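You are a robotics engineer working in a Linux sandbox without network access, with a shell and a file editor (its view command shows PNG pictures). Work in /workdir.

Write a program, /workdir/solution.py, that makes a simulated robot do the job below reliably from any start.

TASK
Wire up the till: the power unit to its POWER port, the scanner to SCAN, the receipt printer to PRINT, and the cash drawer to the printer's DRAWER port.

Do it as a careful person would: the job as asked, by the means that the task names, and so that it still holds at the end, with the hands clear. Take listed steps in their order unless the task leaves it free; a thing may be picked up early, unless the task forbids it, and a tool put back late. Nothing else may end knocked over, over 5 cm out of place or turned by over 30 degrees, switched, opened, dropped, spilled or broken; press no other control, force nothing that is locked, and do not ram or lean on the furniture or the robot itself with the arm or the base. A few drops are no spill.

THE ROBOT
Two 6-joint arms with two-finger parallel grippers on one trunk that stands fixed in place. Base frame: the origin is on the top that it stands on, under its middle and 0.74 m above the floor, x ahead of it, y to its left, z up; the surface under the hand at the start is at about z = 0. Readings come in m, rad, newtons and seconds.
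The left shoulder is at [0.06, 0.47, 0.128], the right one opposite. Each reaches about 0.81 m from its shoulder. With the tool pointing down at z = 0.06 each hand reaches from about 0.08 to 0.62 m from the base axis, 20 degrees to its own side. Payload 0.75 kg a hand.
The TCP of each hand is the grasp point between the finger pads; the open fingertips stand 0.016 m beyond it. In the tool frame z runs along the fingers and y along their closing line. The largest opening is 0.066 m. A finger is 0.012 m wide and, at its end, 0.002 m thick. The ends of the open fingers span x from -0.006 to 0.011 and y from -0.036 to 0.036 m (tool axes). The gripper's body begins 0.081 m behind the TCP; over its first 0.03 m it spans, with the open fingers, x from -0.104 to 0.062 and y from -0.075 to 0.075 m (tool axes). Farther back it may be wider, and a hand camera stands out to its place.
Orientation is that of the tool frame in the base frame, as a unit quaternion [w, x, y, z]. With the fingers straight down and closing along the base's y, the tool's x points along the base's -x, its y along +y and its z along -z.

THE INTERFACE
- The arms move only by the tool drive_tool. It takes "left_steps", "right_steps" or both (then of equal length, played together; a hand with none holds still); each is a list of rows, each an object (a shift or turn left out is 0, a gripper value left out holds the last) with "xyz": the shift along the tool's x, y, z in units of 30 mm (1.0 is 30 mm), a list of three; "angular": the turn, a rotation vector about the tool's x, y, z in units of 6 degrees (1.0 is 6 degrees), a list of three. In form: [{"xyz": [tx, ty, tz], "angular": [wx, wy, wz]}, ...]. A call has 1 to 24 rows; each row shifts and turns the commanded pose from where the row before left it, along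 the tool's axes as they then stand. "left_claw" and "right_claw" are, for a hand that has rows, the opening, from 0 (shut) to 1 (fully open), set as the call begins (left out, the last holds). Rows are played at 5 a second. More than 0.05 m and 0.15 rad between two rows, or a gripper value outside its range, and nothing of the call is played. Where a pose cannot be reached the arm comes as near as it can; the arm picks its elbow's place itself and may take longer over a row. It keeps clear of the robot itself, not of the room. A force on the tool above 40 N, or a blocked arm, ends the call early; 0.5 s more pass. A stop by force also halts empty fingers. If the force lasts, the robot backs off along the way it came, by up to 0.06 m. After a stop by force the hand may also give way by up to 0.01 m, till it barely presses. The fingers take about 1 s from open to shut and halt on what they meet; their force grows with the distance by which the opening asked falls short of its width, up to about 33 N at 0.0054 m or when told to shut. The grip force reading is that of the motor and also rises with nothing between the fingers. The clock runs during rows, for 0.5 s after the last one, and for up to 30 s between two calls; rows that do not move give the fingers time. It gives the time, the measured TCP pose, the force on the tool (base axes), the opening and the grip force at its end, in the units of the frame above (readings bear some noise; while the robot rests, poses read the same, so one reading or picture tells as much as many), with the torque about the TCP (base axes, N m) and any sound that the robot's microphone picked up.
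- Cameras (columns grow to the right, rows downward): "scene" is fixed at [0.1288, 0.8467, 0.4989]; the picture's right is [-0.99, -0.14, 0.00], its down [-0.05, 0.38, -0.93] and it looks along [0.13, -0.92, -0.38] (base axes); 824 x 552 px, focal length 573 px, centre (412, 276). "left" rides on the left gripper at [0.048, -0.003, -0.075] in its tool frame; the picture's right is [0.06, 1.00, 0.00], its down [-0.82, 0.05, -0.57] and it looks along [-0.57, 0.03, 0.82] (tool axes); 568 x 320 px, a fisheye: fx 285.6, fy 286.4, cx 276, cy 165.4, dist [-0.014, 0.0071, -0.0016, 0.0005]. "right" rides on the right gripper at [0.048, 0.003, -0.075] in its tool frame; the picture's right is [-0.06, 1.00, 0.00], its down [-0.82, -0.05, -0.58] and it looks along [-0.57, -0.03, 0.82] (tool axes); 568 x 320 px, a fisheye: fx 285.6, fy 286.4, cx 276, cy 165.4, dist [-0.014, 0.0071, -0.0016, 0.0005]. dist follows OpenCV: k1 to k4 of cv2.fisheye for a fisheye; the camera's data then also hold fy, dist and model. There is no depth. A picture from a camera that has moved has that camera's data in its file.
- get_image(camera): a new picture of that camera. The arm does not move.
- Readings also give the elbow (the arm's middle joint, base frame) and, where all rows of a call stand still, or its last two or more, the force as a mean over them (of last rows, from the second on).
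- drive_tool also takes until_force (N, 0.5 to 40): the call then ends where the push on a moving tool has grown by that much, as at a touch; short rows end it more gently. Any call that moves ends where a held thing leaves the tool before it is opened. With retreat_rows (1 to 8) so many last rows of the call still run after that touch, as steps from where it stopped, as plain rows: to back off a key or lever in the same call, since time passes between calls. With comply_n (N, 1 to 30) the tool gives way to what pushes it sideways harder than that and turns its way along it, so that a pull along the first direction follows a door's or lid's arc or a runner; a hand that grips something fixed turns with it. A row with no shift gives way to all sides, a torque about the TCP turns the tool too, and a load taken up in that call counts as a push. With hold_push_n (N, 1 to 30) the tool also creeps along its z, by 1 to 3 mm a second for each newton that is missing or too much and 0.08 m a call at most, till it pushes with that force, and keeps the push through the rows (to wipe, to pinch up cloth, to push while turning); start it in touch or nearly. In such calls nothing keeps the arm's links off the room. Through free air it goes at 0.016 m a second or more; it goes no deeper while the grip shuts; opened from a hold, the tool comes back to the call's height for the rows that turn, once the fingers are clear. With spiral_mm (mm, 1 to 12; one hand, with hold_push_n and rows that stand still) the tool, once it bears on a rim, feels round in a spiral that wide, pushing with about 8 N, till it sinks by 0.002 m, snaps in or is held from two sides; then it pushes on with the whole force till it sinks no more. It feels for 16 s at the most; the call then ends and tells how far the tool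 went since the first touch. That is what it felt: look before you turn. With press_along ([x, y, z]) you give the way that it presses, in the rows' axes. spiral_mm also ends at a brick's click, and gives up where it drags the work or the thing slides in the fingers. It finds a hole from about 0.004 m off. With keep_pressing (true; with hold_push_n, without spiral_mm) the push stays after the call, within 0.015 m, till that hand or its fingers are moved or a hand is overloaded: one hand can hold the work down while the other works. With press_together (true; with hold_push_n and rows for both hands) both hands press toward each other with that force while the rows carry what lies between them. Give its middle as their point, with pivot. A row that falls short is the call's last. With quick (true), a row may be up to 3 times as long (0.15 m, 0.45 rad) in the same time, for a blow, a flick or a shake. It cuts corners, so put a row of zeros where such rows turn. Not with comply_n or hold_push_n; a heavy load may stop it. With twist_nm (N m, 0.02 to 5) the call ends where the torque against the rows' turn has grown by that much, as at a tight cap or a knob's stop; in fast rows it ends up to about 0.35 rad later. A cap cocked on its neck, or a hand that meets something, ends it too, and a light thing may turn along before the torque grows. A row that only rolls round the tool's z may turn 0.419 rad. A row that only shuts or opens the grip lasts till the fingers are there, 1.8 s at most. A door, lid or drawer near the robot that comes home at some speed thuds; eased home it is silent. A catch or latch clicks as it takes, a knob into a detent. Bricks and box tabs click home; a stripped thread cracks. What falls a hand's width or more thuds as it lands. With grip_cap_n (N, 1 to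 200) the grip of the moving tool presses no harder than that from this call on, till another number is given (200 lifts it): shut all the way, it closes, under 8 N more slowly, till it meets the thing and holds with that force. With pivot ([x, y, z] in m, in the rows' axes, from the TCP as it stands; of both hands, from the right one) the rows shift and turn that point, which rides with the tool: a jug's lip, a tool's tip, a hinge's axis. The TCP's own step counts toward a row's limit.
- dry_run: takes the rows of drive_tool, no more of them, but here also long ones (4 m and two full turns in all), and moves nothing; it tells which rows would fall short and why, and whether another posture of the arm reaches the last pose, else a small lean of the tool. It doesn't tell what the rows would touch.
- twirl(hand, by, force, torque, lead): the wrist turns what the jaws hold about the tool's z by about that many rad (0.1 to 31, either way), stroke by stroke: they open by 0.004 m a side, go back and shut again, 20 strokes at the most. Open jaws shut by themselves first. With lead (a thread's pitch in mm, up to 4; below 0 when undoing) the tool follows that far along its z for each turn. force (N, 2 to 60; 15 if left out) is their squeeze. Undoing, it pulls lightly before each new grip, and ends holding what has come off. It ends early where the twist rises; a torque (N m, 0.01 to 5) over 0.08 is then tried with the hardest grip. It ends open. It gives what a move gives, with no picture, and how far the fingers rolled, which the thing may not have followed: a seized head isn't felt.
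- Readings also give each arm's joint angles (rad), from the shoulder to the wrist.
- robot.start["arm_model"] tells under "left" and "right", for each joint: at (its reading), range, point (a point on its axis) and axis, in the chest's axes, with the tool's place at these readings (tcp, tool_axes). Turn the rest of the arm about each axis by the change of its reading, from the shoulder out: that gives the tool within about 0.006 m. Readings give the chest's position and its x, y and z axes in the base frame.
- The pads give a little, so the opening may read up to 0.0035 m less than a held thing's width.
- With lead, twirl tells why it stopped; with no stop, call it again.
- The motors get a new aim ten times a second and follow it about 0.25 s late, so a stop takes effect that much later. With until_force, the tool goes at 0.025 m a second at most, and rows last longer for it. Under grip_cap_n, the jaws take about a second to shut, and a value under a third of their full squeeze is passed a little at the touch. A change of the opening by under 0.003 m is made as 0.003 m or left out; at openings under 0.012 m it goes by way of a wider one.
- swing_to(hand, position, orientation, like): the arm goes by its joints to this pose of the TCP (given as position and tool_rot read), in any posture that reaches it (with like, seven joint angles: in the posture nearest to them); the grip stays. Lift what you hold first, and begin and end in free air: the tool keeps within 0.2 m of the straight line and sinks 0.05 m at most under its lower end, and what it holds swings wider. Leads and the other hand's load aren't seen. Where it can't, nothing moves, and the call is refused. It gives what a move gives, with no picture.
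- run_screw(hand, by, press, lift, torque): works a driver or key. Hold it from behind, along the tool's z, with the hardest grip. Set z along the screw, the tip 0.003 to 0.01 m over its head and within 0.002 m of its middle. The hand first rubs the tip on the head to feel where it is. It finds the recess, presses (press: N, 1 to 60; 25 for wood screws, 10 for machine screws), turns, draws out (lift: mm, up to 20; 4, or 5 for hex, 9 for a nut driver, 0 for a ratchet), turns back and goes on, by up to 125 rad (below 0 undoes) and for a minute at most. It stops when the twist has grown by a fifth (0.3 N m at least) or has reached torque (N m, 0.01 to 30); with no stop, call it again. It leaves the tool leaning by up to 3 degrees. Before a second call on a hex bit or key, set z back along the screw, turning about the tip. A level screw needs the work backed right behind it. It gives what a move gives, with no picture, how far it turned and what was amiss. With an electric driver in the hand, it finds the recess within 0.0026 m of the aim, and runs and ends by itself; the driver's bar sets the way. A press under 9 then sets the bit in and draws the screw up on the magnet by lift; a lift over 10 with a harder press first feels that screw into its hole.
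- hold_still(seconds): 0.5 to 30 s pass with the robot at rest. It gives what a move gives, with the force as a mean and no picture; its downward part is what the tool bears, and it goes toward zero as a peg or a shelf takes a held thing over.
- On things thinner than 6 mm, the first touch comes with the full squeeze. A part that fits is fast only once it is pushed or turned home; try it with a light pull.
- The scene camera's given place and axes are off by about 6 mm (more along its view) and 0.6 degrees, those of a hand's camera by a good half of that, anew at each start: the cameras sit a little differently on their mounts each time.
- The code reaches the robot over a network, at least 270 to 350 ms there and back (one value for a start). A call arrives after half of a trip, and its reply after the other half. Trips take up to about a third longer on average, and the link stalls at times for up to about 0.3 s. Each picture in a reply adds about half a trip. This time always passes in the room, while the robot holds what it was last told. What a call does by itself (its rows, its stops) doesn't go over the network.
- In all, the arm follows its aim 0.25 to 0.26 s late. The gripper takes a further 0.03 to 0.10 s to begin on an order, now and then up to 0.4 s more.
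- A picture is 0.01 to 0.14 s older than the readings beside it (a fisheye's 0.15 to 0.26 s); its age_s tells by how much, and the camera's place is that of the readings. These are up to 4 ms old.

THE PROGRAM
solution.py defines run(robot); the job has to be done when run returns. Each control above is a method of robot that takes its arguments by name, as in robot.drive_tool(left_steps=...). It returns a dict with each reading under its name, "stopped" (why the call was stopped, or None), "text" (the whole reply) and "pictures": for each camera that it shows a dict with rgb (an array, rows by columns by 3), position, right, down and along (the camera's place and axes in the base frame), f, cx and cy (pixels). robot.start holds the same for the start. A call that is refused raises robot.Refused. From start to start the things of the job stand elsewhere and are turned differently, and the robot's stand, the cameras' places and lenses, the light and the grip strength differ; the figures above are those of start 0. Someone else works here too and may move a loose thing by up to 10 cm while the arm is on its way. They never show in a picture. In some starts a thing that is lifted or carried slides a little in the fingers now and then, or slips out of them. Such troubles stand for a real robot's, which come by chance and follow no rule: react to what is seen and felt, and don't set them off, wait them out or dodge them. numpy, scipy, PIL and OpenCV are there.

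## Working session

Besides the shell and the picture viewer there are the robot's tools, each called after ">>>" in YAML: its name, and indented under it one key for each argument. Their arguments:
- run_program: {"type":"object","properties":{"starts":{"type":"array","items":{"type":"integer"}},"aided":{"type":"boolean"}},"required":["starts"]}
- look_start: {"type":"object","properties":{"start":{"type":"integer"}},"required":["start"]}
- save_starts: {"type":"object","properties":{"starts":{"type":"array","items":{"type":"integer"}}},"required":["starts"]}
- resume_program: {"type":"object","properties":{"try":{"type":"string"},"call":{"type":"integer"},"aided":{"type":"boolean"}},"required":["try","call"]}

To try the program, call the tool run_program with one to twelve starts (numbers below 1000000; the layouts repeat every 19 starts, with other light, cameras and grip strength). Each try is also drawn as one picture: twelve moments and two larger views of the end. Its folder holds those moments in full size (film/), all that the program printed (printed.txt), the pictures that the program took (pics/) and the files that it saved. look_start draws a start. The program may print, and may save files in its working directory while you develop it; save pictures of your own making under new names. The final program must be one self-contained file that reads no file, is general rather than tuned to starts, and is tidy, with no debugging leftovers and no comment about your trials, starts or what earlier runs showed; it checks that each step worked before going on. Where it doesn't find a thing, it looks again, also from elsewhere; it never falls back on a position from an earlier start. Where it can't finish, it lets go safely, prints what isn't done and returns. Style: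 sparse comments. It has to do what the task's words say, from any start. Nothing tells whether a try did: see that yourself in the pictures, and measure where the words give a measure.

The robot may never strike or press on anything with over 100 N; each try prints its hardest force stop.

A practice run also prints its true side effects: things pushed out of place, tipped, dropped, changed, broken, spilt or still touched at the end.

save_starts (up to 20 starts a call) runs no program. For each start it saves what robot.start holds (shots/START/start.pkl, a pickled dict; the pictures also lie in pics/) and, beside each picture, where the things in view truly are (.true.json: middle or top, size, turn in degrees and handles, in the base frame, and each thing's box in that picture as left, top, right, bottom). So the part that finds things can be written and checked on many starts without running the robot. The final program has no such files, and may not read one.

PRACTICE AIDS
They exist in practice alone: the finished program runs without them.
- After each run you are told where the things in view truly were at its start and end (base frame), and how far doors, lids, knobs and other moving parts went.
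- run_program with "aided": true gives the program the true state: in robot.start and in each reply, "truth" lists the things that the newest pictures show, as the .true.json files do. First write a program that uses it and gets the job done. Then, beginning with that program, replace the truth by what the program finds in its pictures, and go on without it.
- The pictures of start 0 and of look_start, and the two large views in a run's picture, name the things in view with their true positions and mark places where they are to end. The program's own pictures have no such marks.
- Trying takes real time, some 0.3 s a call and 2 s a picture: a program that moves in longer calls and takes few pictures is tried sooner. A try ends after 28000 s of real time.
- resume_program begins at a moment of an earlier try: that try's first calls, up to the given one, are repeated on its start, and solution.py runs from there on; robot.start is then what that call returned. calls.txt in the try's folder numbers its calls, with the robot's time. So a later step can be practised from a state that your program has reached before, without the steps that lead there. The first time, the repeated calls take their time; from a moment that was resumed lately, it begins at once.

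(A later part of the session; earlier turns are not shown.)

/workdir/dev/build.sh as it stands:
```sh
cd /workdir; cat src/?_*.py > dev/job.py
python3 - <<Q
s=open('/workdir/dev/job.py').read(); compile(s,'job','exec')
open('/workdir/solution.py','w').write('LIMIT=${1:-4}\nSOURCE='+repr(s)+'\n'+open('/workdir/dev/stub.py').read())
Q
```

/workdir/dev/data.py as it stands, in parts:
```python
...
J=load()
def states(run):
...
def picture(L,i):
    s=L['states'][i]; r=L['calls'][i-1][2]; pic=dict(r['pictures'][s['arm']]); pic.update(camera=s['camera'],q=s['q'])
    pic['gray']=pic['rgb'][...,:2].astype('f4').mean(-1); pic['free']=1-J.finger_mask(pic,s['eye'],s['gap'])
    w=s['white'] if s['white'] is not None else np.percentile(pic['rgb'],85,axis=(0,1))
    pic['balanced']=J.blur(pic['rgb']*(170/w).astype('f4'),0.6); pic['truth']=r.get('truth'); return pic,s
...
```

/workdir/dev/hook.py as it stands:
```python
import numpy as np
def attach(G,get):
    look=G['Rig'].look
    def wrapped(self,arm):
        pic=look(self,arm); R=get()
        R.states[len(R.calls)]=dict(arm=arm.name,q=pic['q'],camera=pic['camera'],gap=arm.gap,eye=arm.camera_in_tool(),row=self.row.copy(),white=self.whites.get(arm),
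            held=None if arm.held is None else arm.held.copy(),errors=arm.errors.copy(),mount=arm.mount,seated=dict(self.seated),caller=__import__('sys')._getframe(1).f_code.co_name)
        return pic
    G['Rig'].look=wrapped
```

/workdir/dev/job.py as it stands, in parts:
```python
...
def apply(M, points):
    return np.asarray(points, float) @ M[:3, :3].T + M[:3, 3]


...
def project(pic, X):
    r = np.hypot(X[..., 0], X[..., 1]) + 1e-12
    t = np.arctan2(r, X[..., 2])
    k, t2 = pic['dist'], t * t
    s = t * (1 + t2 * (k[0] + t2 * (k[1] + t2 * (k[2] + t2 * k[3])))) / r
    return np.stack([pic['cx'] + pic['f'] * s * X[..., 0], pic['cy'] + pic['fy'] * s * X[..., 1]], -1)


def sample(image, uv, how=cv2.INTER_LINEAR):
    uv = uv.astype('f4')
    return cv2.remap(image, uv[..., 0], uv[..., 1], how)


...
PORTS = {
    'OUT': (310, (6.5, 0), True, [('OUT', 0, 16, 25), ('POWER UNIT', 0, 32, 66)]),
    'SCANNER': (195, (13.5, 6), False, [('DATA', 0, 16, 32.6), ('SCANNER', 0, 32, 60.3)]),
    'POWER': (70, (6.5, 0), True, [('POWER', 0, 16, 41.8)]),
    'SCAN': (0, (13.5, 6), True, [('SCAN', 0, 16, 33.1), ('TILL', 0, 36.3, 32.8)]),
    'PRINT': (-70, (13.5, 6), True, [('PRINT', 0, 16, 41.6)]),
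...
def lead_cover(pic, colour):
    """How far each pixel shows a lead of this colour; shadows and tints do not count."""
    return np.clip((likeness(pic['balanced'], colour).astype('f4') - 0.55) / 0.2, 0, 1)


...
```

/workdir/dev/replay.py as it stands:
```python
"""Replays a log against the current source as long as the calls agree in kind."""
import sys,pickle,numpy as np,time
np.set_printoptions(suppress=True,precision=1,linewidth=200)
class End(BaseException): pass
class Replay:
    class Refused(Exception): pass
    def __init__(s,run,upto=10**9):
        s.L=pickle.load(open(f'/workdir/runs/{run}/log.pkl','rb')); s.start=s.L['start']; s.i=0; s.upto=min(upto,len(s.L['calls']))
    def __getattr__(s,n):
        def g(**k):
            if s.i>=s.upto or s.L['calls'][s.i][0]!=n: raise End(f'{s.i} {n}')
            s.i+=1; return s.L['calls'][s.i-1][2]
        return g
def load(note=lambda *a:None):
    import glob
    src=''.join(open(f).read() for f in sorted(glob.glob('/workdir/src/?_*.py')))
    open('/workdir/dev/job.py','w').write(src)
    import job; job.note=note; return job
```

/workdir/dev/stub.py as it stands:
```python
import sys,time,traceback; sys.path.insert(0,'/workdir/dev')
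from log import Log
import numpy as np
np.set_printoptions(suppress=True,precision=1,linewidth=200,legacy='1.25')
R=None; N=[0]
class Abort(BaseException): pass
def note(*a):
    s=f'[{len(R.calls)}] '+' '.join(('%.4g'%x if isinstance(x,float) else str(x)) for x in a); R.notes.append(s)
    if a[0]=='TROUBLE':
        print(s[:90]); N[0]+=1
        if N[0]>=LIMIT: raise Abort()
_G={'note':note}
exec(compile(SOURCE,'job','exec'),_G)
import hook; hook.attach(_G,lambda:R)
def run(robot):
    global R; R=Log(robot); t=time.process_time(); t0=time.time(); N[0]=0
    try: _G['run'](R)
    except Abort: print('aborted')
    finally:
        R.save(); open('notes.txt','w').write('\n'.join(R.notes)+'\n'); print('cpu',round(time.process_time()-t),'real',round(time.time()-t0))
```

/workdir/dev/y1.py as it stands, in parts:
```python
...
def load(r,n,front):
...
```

View /workdir/view/s421.png

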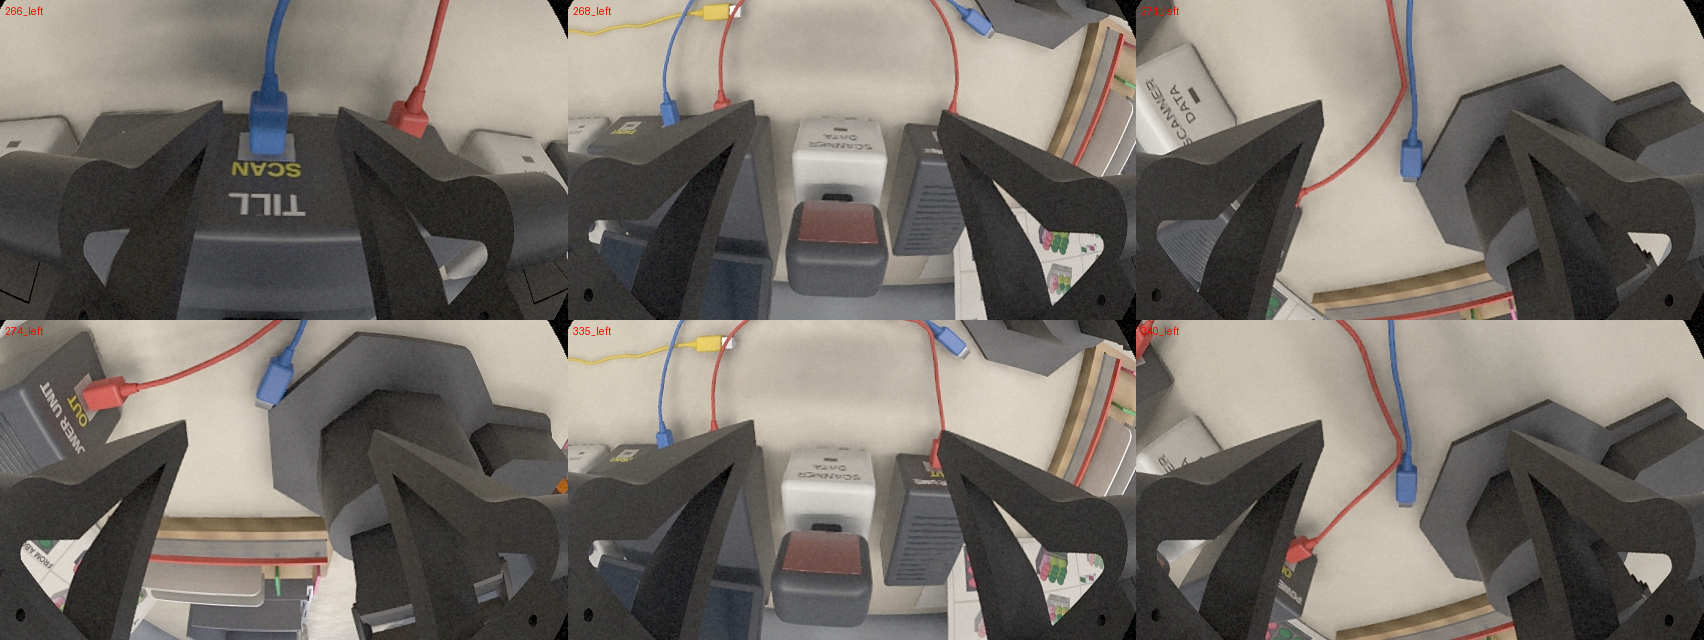

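```bash
cd /workdir/dev && cat > pf.py <<'E'
import glob,re,numpy as np,pickle
np.set_printoptions(suppress=True,precision=1,linewidth=200)
rows=[]
for f in sorted(glob.glob('../runs/0[3-6]*_start*/log.pkl')):
    run=f.split('/')[2]; L=pickle.load(open(f,'rb'))
    idx=[int(n.split(' ')[0][1:-1]) for n in L['notes'] if n.split(' ')[1]=='pulling']
    for i in idx:
        n,k,r=L['calls'][i-1]; a='left' if 'left_steps' in k else 'right'
        p=next(c[2] for c in L['calls'][:i-1][::-1] if c[0]=='drive_tool')
        d=np.array(r[a+'_position'])-p[a+'_position']; F=np.array(r[a+'_ft_force']); F0=np.array(p[a+'_ft_force'])
        u=d/(np.linalg.norm(d)+1e-9)
        rows.append((-(F-F0)@u,np.linalg.norm(F-F0),np.linalg.norm(F),np.linalg.norm(d)*1000,r[a+'_finger_gap']*1000,run,i))
v=np.array([r[:5] for r in rows]); print(len(v)); print(np.percentile(v,[50,90,97,99,100],axis=0))
for r in sorted(rows,key=lambda r:-r[1])[:14]: print(np.array(r[:5]),r[5:])
E
python3 pf.py; grep -l until_force *.py | head; sed -n 225,275p ../src/f_job.py | head -0; grep -n "def pull_free" -A 30 ../src/f_job.py
```

```text
545:    def pull_free(self, arm, colour, plug, port, snag):
546-        """Draws a plug into the open by its raised cable, so that other leads slide off. Returns whether it could."""
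547-        covered = self.crowding(plug, colour, whole_lead=True)
548-        for length, site, grasp, width in itertools.islice(self.pinches(arm, colour, plug, covered, snag), 25):
549-            x, y, _ = plug[:3, 3] - site[:3, 3]
550-            bearing = np.degrees(np.arctan2(y, x))
551-            spots = [(12 * distance + abs(turn) / 57, laid_flat(plug, bearing + turn) @ shift(-distance))
552-                     for turn in range(-60, 61, 15) for distance in max(0.05, snag + 0.02) + 0.02 * np.arange(6)]
553-            spots = [(cost, M) for cost, M in spots
554-                     if apply(M, (-length, 0, 0))[0] > 0.03 and self.is_slack(colour, M @ shift(-length), length)]
555-            for spot in itertools.islice(self.good_spots(colour, port, spots, covered), 12):
556-                step = apply(spot, (-length, 0, 0))[:2] - site[:2, 3]
557-                rise = min(0.8 * length, 0.08)
558-                stops = [shift(*part * step, z) @ grasp
559-                         for part, z in ((0, 0.008), (0.1, rise), (0.7, rise), (1, 0.008))]
560-                legs = [arm.line(A, B, 0.01) for A, B in zip(stops, stops[1:])]
561-                if (all(self.is_clear(arm, leg, width, 0.005, 0) for leg in legs) and self.accepts(arm, sum(legs, []))
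562-                        and self.travel(arm, grasp @ shift(z=-0.045), width)):
563-                    note('pull', spot[:3, 3] * 1000, heading(spot))
564-                    self.pinched.append(grasp)
565-                    self.grip(arm, grasp)
566-                    for stop in stops:
567-                        self.glide(arm, stop)
568-                        note('pulling', arm.gap, arm.force)
569-                    self.release(arm)
570-                    return True
571-        return False
572-
573-    def meeting(self, giver, colour, plug, grasp, port):
574-        """A plug's pose in the air as the giver holds it and as the other hand is to take it, or None."""
575-        taker, held = self.other(giver), squared(inv(grasp) @ plug)Traceback (most recent call last):
  File "/workdir/dev/pf.py", line 10, in <module>
    d=np.array(r[a+'_position'])-p[a+'_position']; F=np.array(r[a+'_ft_force']); F0=np.array(p[a+'_ft_force'])
               ~^^^^^^^^^^^^^^^
KeyError: 'right_position'
```

```bash
cd /workdir/dev && sed -i "s/n,k,r=L\['calls'\]\[i-1\]; a=/n,k,r=L['calls'][i-1]\n        if n!='drive_tool': continue\n        a=/" pf.py && python3 pf.py
```

```text
828
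[[  1.8   5.3   3.7  35.2   2.1]
 [  7.8  12.3   7.5  79.4   2.9]
 [ 10.9  17.6  10.8  91.1   3.1]
 [ 14.9  24.   17.3 108.3   4.1]
 [ 27.3  33.3  33.4 134.5   4.5]]
[18.6 33.3  2.2 27.9  2.1] ('035_start170', 319)
[27.3 32.4 33.4 97.5  3.2] ('035_start180', 524)
[-22.6  27.4   8.5   2.6   1.9] ('035_start154', 304)
[ 0.1 27.3  2.3 16.7  1.7] ('035_start180', 374)
[ 2.9 27.2  4.  12.4  2.9] ('032_start155', 522)
[-5.1 26.5  3.4 19.5  2.9] ('047_start288', 57)
[24.9 26.  25.9 25.4  2.7] ('054_start208', 173)
[-24.5  26.    1.8  89.6   1.7] ('054_start208', 174)
[21.5 24.2  3.2  4.1  1.9] ('033_start231', 208)
[ 6.5 23.5  3.7 11.8  2.5] ('031_start136', 340)
[-4.5 22.7  1.7 14.9  2.8] ('033_start231', 55)
[15.2 22.5 27.  33.4  2.1] ('056_start208', 113)
[18.3 22.5  3.4  4.4  1.2] ('033_start212', 331)
[-0.4 22.4  2.5 13.8  2.5] ('033_start174', 55)
```

```bash
cd /workdir && cp -r src src_v6 && sh dev/build.sh 25
```

```text
(no output)
```

>>> run_program:
  starts: [421,440]

```text
start 421: the program ran to its end; ended at 995 s after 571 calls; force stops 0; side effects: none; picture: runs/076_start421/film.png
truly, at the start (base frame, m): red lead middle [0.236, 0.061, 0.003]; red plug middle [0.255, 0.284, 0.008], turned -5.0 degrees; red plug middle [0.216, -0.163, 0.008], turned 175.0 degrees; yellow lead middle [0.154, -0.087, 0.003]; yellow plug middle [0.163, 0.139, 0.008], turned -2.0 degrees; yellow plug middle [0.145, -0.312, 0.008], turned 178.0 degrees; blue lead middle [0.111, 0.109, 0.003]; blue plug middle [0.153, 0.329, 0.008], turned -12.0 degrees; blue plug middle [0.082, -0.112, 0.008], turned 174.0 degrees; black lead middle [0.043, -0.118, 0.003]; black plug middle [0.075, 0.104, 0.008], turned -8.0 degrees; black plug middle [0.012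, -0.34, 0.008], turned 172.0 degrees
truly, at the end (base frame, m): red lead middle [0.164, 0.26, 0.014]; red plug middle [0.267, 0.385, 0.032], turned -90.0 degrees; red plug middle [0.267, 0.145, 0.032], turned -90.0 degrees; yellow lead middle [0.15, -0.223, 0.014]; yellow plug middle [0.269, -0.168, 0.032], turned -90.0 degrees; yellow plug middle [0.269, -0.3, 0.032], turned -89.0 degrees; blue lead middle [0.155, 0.17, 0.015]; blue plug middle [0.267, 0.27, 0.032], turned -90.0 degrees; blue plug middle [0.267, 0.075, 0.032], turned -90.0 degrees; black lead middle [0.153, -0.07, 0.014]; black plug middle [0.267, 0.004, 0.032], turned -88.0 degrees; black plug middle [0.267, -0.102, 0.032], turned -89.0 degrees; fittings block middle [0.238, 0.642, 0.01], turned -90.0 degrees; display leaflet middle [0.512, 0.65, 0.133], turned -90.0 degrees
[189] TROUBLE the fingers do not hold the plug alone and squarely
All four leads are plugged in.
cpu 80 real 1141

start 440: the program ran to its end; ended at 992 s after 591 calls; force stops 0; side effects: none; picture: runs/076_start440/film.png
truly, at the start (base frame, m): red lead middle [0.236, 0.061, 0.003]; red plug middle [0.255, 0.284, 0.008], turned -5.0 degrees; red plug middle [0.216, -0.163, 0.008], turned 175.0 degrees; yellow lead middle [0.154, -0.087, 0.003]; yellow plug middle [0.163, 0.139, 0.008], turned -2.0 degrees; yellow plug middle [0.145, -0.312, 0.008], turned 178.0 degrees; blue lead middle [0.111, 0.109, 0.003]; blue plug middle [0.153, 0.329, 0.008], turned -12.0 degrees; blue plug middle [0.082, -0.112, 0.008], turned 174.0 degrees; black lead middle [0.043, -0.118, 0.003]; black plug middle [0.075, 0.104, 0.008], turned -8.0 degrees; black plug middle [0.012, -0.34, 0.008],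 turned 172.0 degrees
truly, at the end (base frame, m): red lead middle [0.164, 0.263, 0.014]; red plug middle [0.267, 0.385, 0.032], turned -90.0 degrees; red plug middle [0.267, 0.145, 0.032], turned -90.0 degrees; yellow lead middle [0.15, -0.236, 0.014]; yellow plug middle [0.269, -0.168, 0.032], turned -90.0 degrees; yellow plug middle [0.269, -0.3, 0.032], turned -91.0 degrees; blue lead middle [0.155, 0.168, 0.014]; blue plug middle [0.267, 0.27, 0.032], turned -89.0 degrees; blue plug middle [0.267, 0.075, 0.032], turned -89.0 degrees; black lead middle [0.151, -0.053, 0.014]; black plug middle [0.267, 0.005, 0.032], turned -90.0 degrees; black plug middle [0.267, -0.102, 0.032], turned -89.0 degrees; front fence middle [0.238, 0.594, 0.029], turned 0.0 degrees; lane divider middle [0.268, 0.642, 0.038], turned -90.0 degrees; fittings block middle [0.238, 0.642, 0.01], turned -90.0 degrees; price ticket middle [0.163, 0.66, 0.03], turned -90.0 degrees
[182] TROUBLE the fingers do not hold the plug alone and squarely
All four leads are plugged in.
cpu 80 real 1067
```

```bash
cd /workdir && cp dev/final_v6.py solution.py
```

```text
(no output)
```

```bash
cd /workdir && cat > solution.py <<'E'
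def run(robot):
    print(robot.start['stopped'])
    print(robot.start['text'][-500:])
E
```

```text
(no output)
```

>>> resume_program:
  try: "runs/073_start440"
  call: 499

```text
start 440: the program ran to its end; ended at 850 s after 0 calls; force stops 1, the hardest at 44 N; side effects: wj yellow lead a is still touched; wj black lead is still touched; picture: runs/077_start440/film.png
truly, at the start (base frame, m): red lead middle [0.236, 0.061, 0.003]; red plug middle [0.255, 0.284, 0.008], turned -5.0 degrees; red plug middle [0.216, -0.163, 0.008], turned 175.0 degrees; yellow lead middle [0.154, -0.087, 0.003]; yellow plug middle [0.163, 0.139, 0.008], turned -2.0 degrees; yellow plug middle [0.145, -0.312, 0.008], turned 178.0 degrees; blue lead middle [0.111, 0.109, 0.003]; blue plug middle [0.153, 0.329, 0.008], turned -12.0 degrees; blue plug middle [0.082, -0.112, 0.008], turned 174.0 degrees; black lead middle [0.043, -0.118, 0.003]; black plug middle [0.075, 0.104, 0.008], turned -8.0 degrees; black plug middle [0.012, -0.34, 0.008], turned 172.0 degrees
truly, at the end (base frame, m): red lead middle [0.163, 0.259, 0.014]; red plug middle [0.267, 0.385, 0.032], turned -90.0 degrees; red plug middle [0.267, 0.145, 0.032], turned -90.0 degrees; yellow lead middle [0.139, -0.198, 0.017]; yellow plug middle [0.216, -0.053, 0.049], turned -63.0 degrees; yellow plug middle [0.269, -0.3, 0.032], turned -90.0 degrees; blue lead middle [0.156, 0.17, 0.016]; blue plug middle [0.267, 0.27, 0.032], turned -89.0 degrees; blue plug middle [0.267, 0.075, 0.032], turned -89.0 degrees; black lead middle [0.163, -0.091, 0.03]; black plug middle [0.264, 0.001, 0.035], turned -79.0 degrees; black plug middle [0.266, -0.102, 0.032], turned -89.0 degrees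; front fence middle [0.238, 0.594, 0.029], turned 0.0 degrees; lane divider middle [0.268, 0.642, 0.038], turned -90.0 degrees; fittings block middle [0.238, 0.642, 0.01], turned -90.0 degrees; price ticket middle [0.163, 0.66, 0.03], turned -90.0 degrees
stopped in row 7 (right hand): the force on the tool passed its limit at 44 N (the readings are from after the stop); the commanded pose is now the measured one
161
right_finger_force: 32.8
right_joint angles: [1.428, 0.23, 0.0, 1.965, -0.792, 0.702, 1.508]
right_elbow: [0.0781, -0.345, 0.406]
right joints allow a turn about the tool's z of: [1.571, -4.538]
chest position: [0.0001, 0.0001, 0.128]
chest axes: [[1.0, 0.0, 0.0], [0.0, 1.0, 0.0], [0.0, 0.0, 1.0]]
stops so far: 1, the hardest at 44 N
stopped in row 7 (right hand): the force on the tool passed its limit at 44 N (the readings are from after the stop); the commanded pose is now the measured one
```

```bash
cd /workdir && cp dev/final_v6.py solution.py; grep -E "grasp|pull |snag|aside|pinch|TROUBLE|hold " runs/076_start440/notes.txt | cut -c1-170
```

```text
[47] grasp red OUT left [251.5 285.8   7.2] 84.8 6.263 [ 60.8  32.  -16. ]
[47] snag 0
[47] pinch 2.733 0.07 [245.2 216.    2. ] 84.8 [84.8 10.  -8. ]
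[49] pull [206.6 163.8   7.5] 69.8
[91] grasp red OUT left [198.9 166.9   7.6] 75.61 0.6314 [75.6 28.   0. ]
[100] hold 29 0 0.0158 0.001424
[131] grasp red POWER left [193.   -2.7   7.9] -85.82 0.01333 [-85.8  32.    0. ]
[140] hold 33 0 0.0158 0.00147
[172] grasp blue SCANNER left [147.3 330.    6.5] 63.63 3.113 [63.6 32.   0. ]
[182] hold 32 0 0.0165 0.002312
[182] TROUBLE the fingers do not hold the plug alone and squarely
[197] grasp blue SCANNER left [128.8 336.    5.9] 78.23 5.947 [78.2 32.   0. ]
[197] snag 0
[197] pinch 2.723 0.13 [105.  208.9   2. ] 68.23 [68.2 10.   0. ]
[201] pull [ 89.9 254.8   7.5] 64.39
[219] grasp blue SCANNER left [ 87.7 260.4   5.7] 58.47 0.0151 [58.5 32.   0. ]
[228] hold 30 0 0.0158 0.001733
[292] grasp blue SCAN left [ 76.1 -71.6   7.1] -79.1 2.771 [-67.1  24.   -8. ]
[302] hold 35 0 0.0158 0.001728
[372] grasp black PRINT right [ 83.4 105.4   6.8] 75.9 0 [75.9 32.   0. ]
[382] hold 33 0 0.0158 0.001252
[418] grasp black PRINTER right [  14.3 -325.1    5.2] -108 7.398 [-84.  32. -16.]
[418] snag 0
[418] pinch 0.8 0.04 [  27.4 -287.4    2. ] -113 [247.  10.   0.]
[422] pull [  30.7 -277.9    7.5] -109.2
[442] grasp black PRINTER right [  31.3 -280.9    4.8] -91.16 3.031 [-91.2  32.  -16. ]
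[453] hold 30 0 0.0158 0.001318
[483] grasp yellow LOCK right [ 143.5 -311.9    4.5] -92.22 0.6835 [-92.2  24.   -0. ]
[492] hold 34 0 0.0158 0.001672
[519] grasp yellow DRAWER right [160.6  99.2   5.8] 79.77 0.9921 [79.8 32.   0. ]
[519] snag 0.03
[519] pinch 1 0.05 [151.7  50.    2. ] 79.77 [79.8 10.   0. ]
[521] pull [151.7  50.    7.5] 79.77
[538] grasp yellow DRAWER right [155.5  50.    5.3] 73.17 0.3553 [73.2 32.   0. ]
[547] hold 34 0 0.0158 0.0008142
```

```bash
cd /workdir/dev && cat > hp.py <<'E'
from data import *
for run in ['076_start440','076_start421','068_start307','068_start326','068_start345','068_start412','068_start414']:
    L=states(run)
    for colour,port in (('red','POWER'),('blue','SCAN'),('red','OUT'),('blue','SCANNER')):
        ids=[i for i,s in L['states'].items() if list(s['seated'].values()).count(colour)==2]
        ids=[i for i in ids if i>max(L['states'])-45]
        row=L['states'][ids[-1]]['row']
        d,y,z=np.meshgrid(np.arange(0.05,0.19,0.02),np.arange(-0.07,0.07,0.001),np.arange(0,0.05,0.002),indexing='ij')
        P=np.stack([row[0,3]-d,row[1,3]+J.PORTS[port][0]/1000+y,z],-1)
        hit=0;seen=0
        for i in ids:
            pic,s=picture(L,i); uv=J.project(pic,J.apply(J.inv(pic['camera']),P)).reshape(len(d),-1,2)
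            f=J.sample(pic['free'],uv,cv2.INTER_NEAREST)>0
            c=J.sample(cv2.dilate(J.lead_cover(pic,colour),np.ones((3,3))),uv)
            hit=hit+c*f; seen=seen+f
        sc=(hit-1.0*(seen-hit)).reshape(d.shape); o=[]
        for k in range(len(d)):
            b=sc[k]>=sc[k].max()-0.3
            o.append('%d:z%d±%d(%d)'%(d[k,0,0]*1000,z[k][b].mean()*1000,z[k][b].std()*1000,sc[k].max()))
        print(run,port,' '.join(o))
E
python3 hp.py
```

```text
076_start440 POWER 50:z32±1(3) 70:z28±1(3) 90:z16±10(1) 110:z23±14(1) 130:z42±1(1) 150:z24±14(0) 170:z25±14(0) 190:z26±14(0)
076_start440 SCAN 50:z31±1(3) 70:z29±1(2) 90:z26±14(0) 110:z42±9(1) 130:z22±14(0) 150:z25±14(0) 170:z26±14(0) 190:z27±14(0)
076_start440 OUT 50:z31±3(2) 70:z30±2(2) 90:z24±10(1) 110:z24±14(0) 130:z24±14(0) 150:z24±14(0) 170:z24±14(0) 190:z24±14(0)
076_start440 SCANNER 50:z31±1(3) 70:z27±0(3) 90:z21±1(2) 110:z28±2(1) 130:z24±14(0) 150:z24±14(0) 170:z24±14(0) 190:z24±14(0)
076_start421 POWER 50:z30±0(3) 70:z29±1(3) 90:z36±4(1) 110:z24±14(0) 130:z24±14(0) 150:z24±14(0) 170:z24±14(0) 190:z24±14(0)
076_start421 SCAN 50:z32±0(3) 70:z28±0(3) 90:z34±8(1) 110:z33±3(1) 130:z24±14(0) 150:z24±14(0) 170:z24±14(0) 190:z24±14(0)
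076_start421 OUT 50:z23±14(1) 70:z21±14(1) 90:z38±6(1) 110:z24±14(0) 130:z24±14(0) 150:z24±14(0) 170:z24±14(0) 190:z24±14(0)
076_start421 SCANNER 50:z32±1(2) 70:z29±1(2) 90:z22±14(1) 110:z24±14(0) 130:z24±14(0) 150:z24±14(0) 170:z24±14(0) 190:z24±14(0)
068_start307 POWER 50:z31±0(3) 70:z28±0(3) 90:z22±14(0) 110:z24±14(0) 130:z24±14(0) 150:z24±14(0) 170:z26±13(0) 190:z27±13(0)
068_start307 SCAN 50:z33±0(4) 70:z31±1(2) 90:z46±2(1) 110:z24±14(0) 130:z26±13(0) 150:z29±12(0) 170:z16±11(1) 190:z9±4(1)
068_start307 OUT 50:z16±12(1) 70:z47±0(1) 90:z24±14(0) 110:z24±14(0) 130:z24±14(0) 150:z24±14(0) 170:z24±14(0) 190:z24±14(0)
068_start307 SCANNER 50:z31±1(2) 70:z3±2(1) 90:z34±9(1) 110:z24±14(0) 130:z24±14(0) 150:z24±14(0) 170:z24±14(0) 190:z24±14(0)
068_start326 POWER 50:z32±1(3) 70:z28±1(3) 90:z29±0(1) 110:z24±14(0) 130:z24±14(0) 150:z24±14(0) 170:z25±13(0) 190:z26±13(0)
068_start326 SCAN 50:z33±1(4) 70:z31±1(2) 90:z47±0(1) 110:z24±14(0) 130:z27±13(0) 150:z29±13(0) 170:z32±8(1) 190:z4±3(1)
068_start326 OUT 50:z23±14(1) 70:z22±14(1) 90:z22±14(1) 110:z24±14(0) 130:z24±14(0) 150:z24±14(0) 170:z24±14(0) 190:z24±14(0)
068_start326 SCANNER 50:z31±1(2) 70:z28±1(2) 90:z19±14(1) 110:z24±14(0) 130:z24±14(0) 150:z24±14(0) 170:z24±14(0) 190:z24±14(0)
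068_start345 POWER 50:z31±1(3) 70:z28±1(3) 90:z42±7(1) 110:z24±14(0) 130:z24±14(0) 150:z24±14(0) 170:z25±13(0) 190:z26±13(0)
068_start345 SCAN 50:z33±0(4) 70:z31±1(2) 90:z47±0(1) 110:z48±0(1) 130:z25±13(0) 150:z28±13(0) 170:z30±12(0) 190:z6±4(1)
068_start345 OUT 50:z23±14(1) 70:z22±14(1) 90:z22±14(1) 110:z24±14(0) 130:z24±14(0) 150:z24±14(0) 170:z24±14(0) 190:z24±14(0)
068_start345 SCANNER 50:z31±1(2) 70:z28±1(2) 90:z19±14(1) 110:z24±14(0) 130:z24±14(0) 150:z24±14(0) 170:z24±14(0) 190:z24±14(0)
068_start412 POWER 50:z31±1(3) 70:z28±1(3) 90:z25±2(2) 110:z32±11(1) 130:z43±0(1) 150:z26±13(0) 170:z28±13(0) 190:z28±13(0)
068_start412 SCAN 50:z31±1(4) 70:z26±2(4) 90:z15±1(2) 110:z25±16(1) 130:z21±16(1) 150:z20±14(1) 170:z27±14(0) 190:z26±14(0)
068_start412 OUT 50:z31±3(2) 70:z20±9(2) 90:z24±14(0) 110:z24±14(0) 130:z24±14(0) 150:z24±14(0) 170:z24±14(0) 190:z24±14(0)
068_start412 SCANNER 50:z30±0(3) 70:z25±1(3) 90:z29±5(1) 110:z24±14(0) 130:z24±14(0) 150:z24±14(0) 170:z24±14(0) 190:z24±14(0)
068_start414 POWER 50:z31±0(3) 70:z28±0(3) 90:z23±9(1) 110:z29±12(1) 130:z24±14(0) 150:z25±14(0) 170:z26±14(0) 190:z27±13(0)
068_start414 SCAN 50:z33±1(3) 70:z31±1(2) 90:z7±6(1) 110:z23±14(1) 130:z47±1(1) 150:z27±14(0) 170:z17±8(1) 190:z30±13(0)
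068_start414 OUT 50:z31±3(2) 70:z29±3(2) 90:z25±2(2) 110:z24±14(0) 130:z24±14(0) 150:z24±14(0) 170:z24±14(0) 190:z24±14(0)
068_start414 SCANNER 50:z30±0(3) 70:z25±0(3) 90:z19±2(2) 110:z23±14(0) 130:z24±14(0) 150:z24±14(0) 170:z24±14(0) 190:z24±14(0)
```

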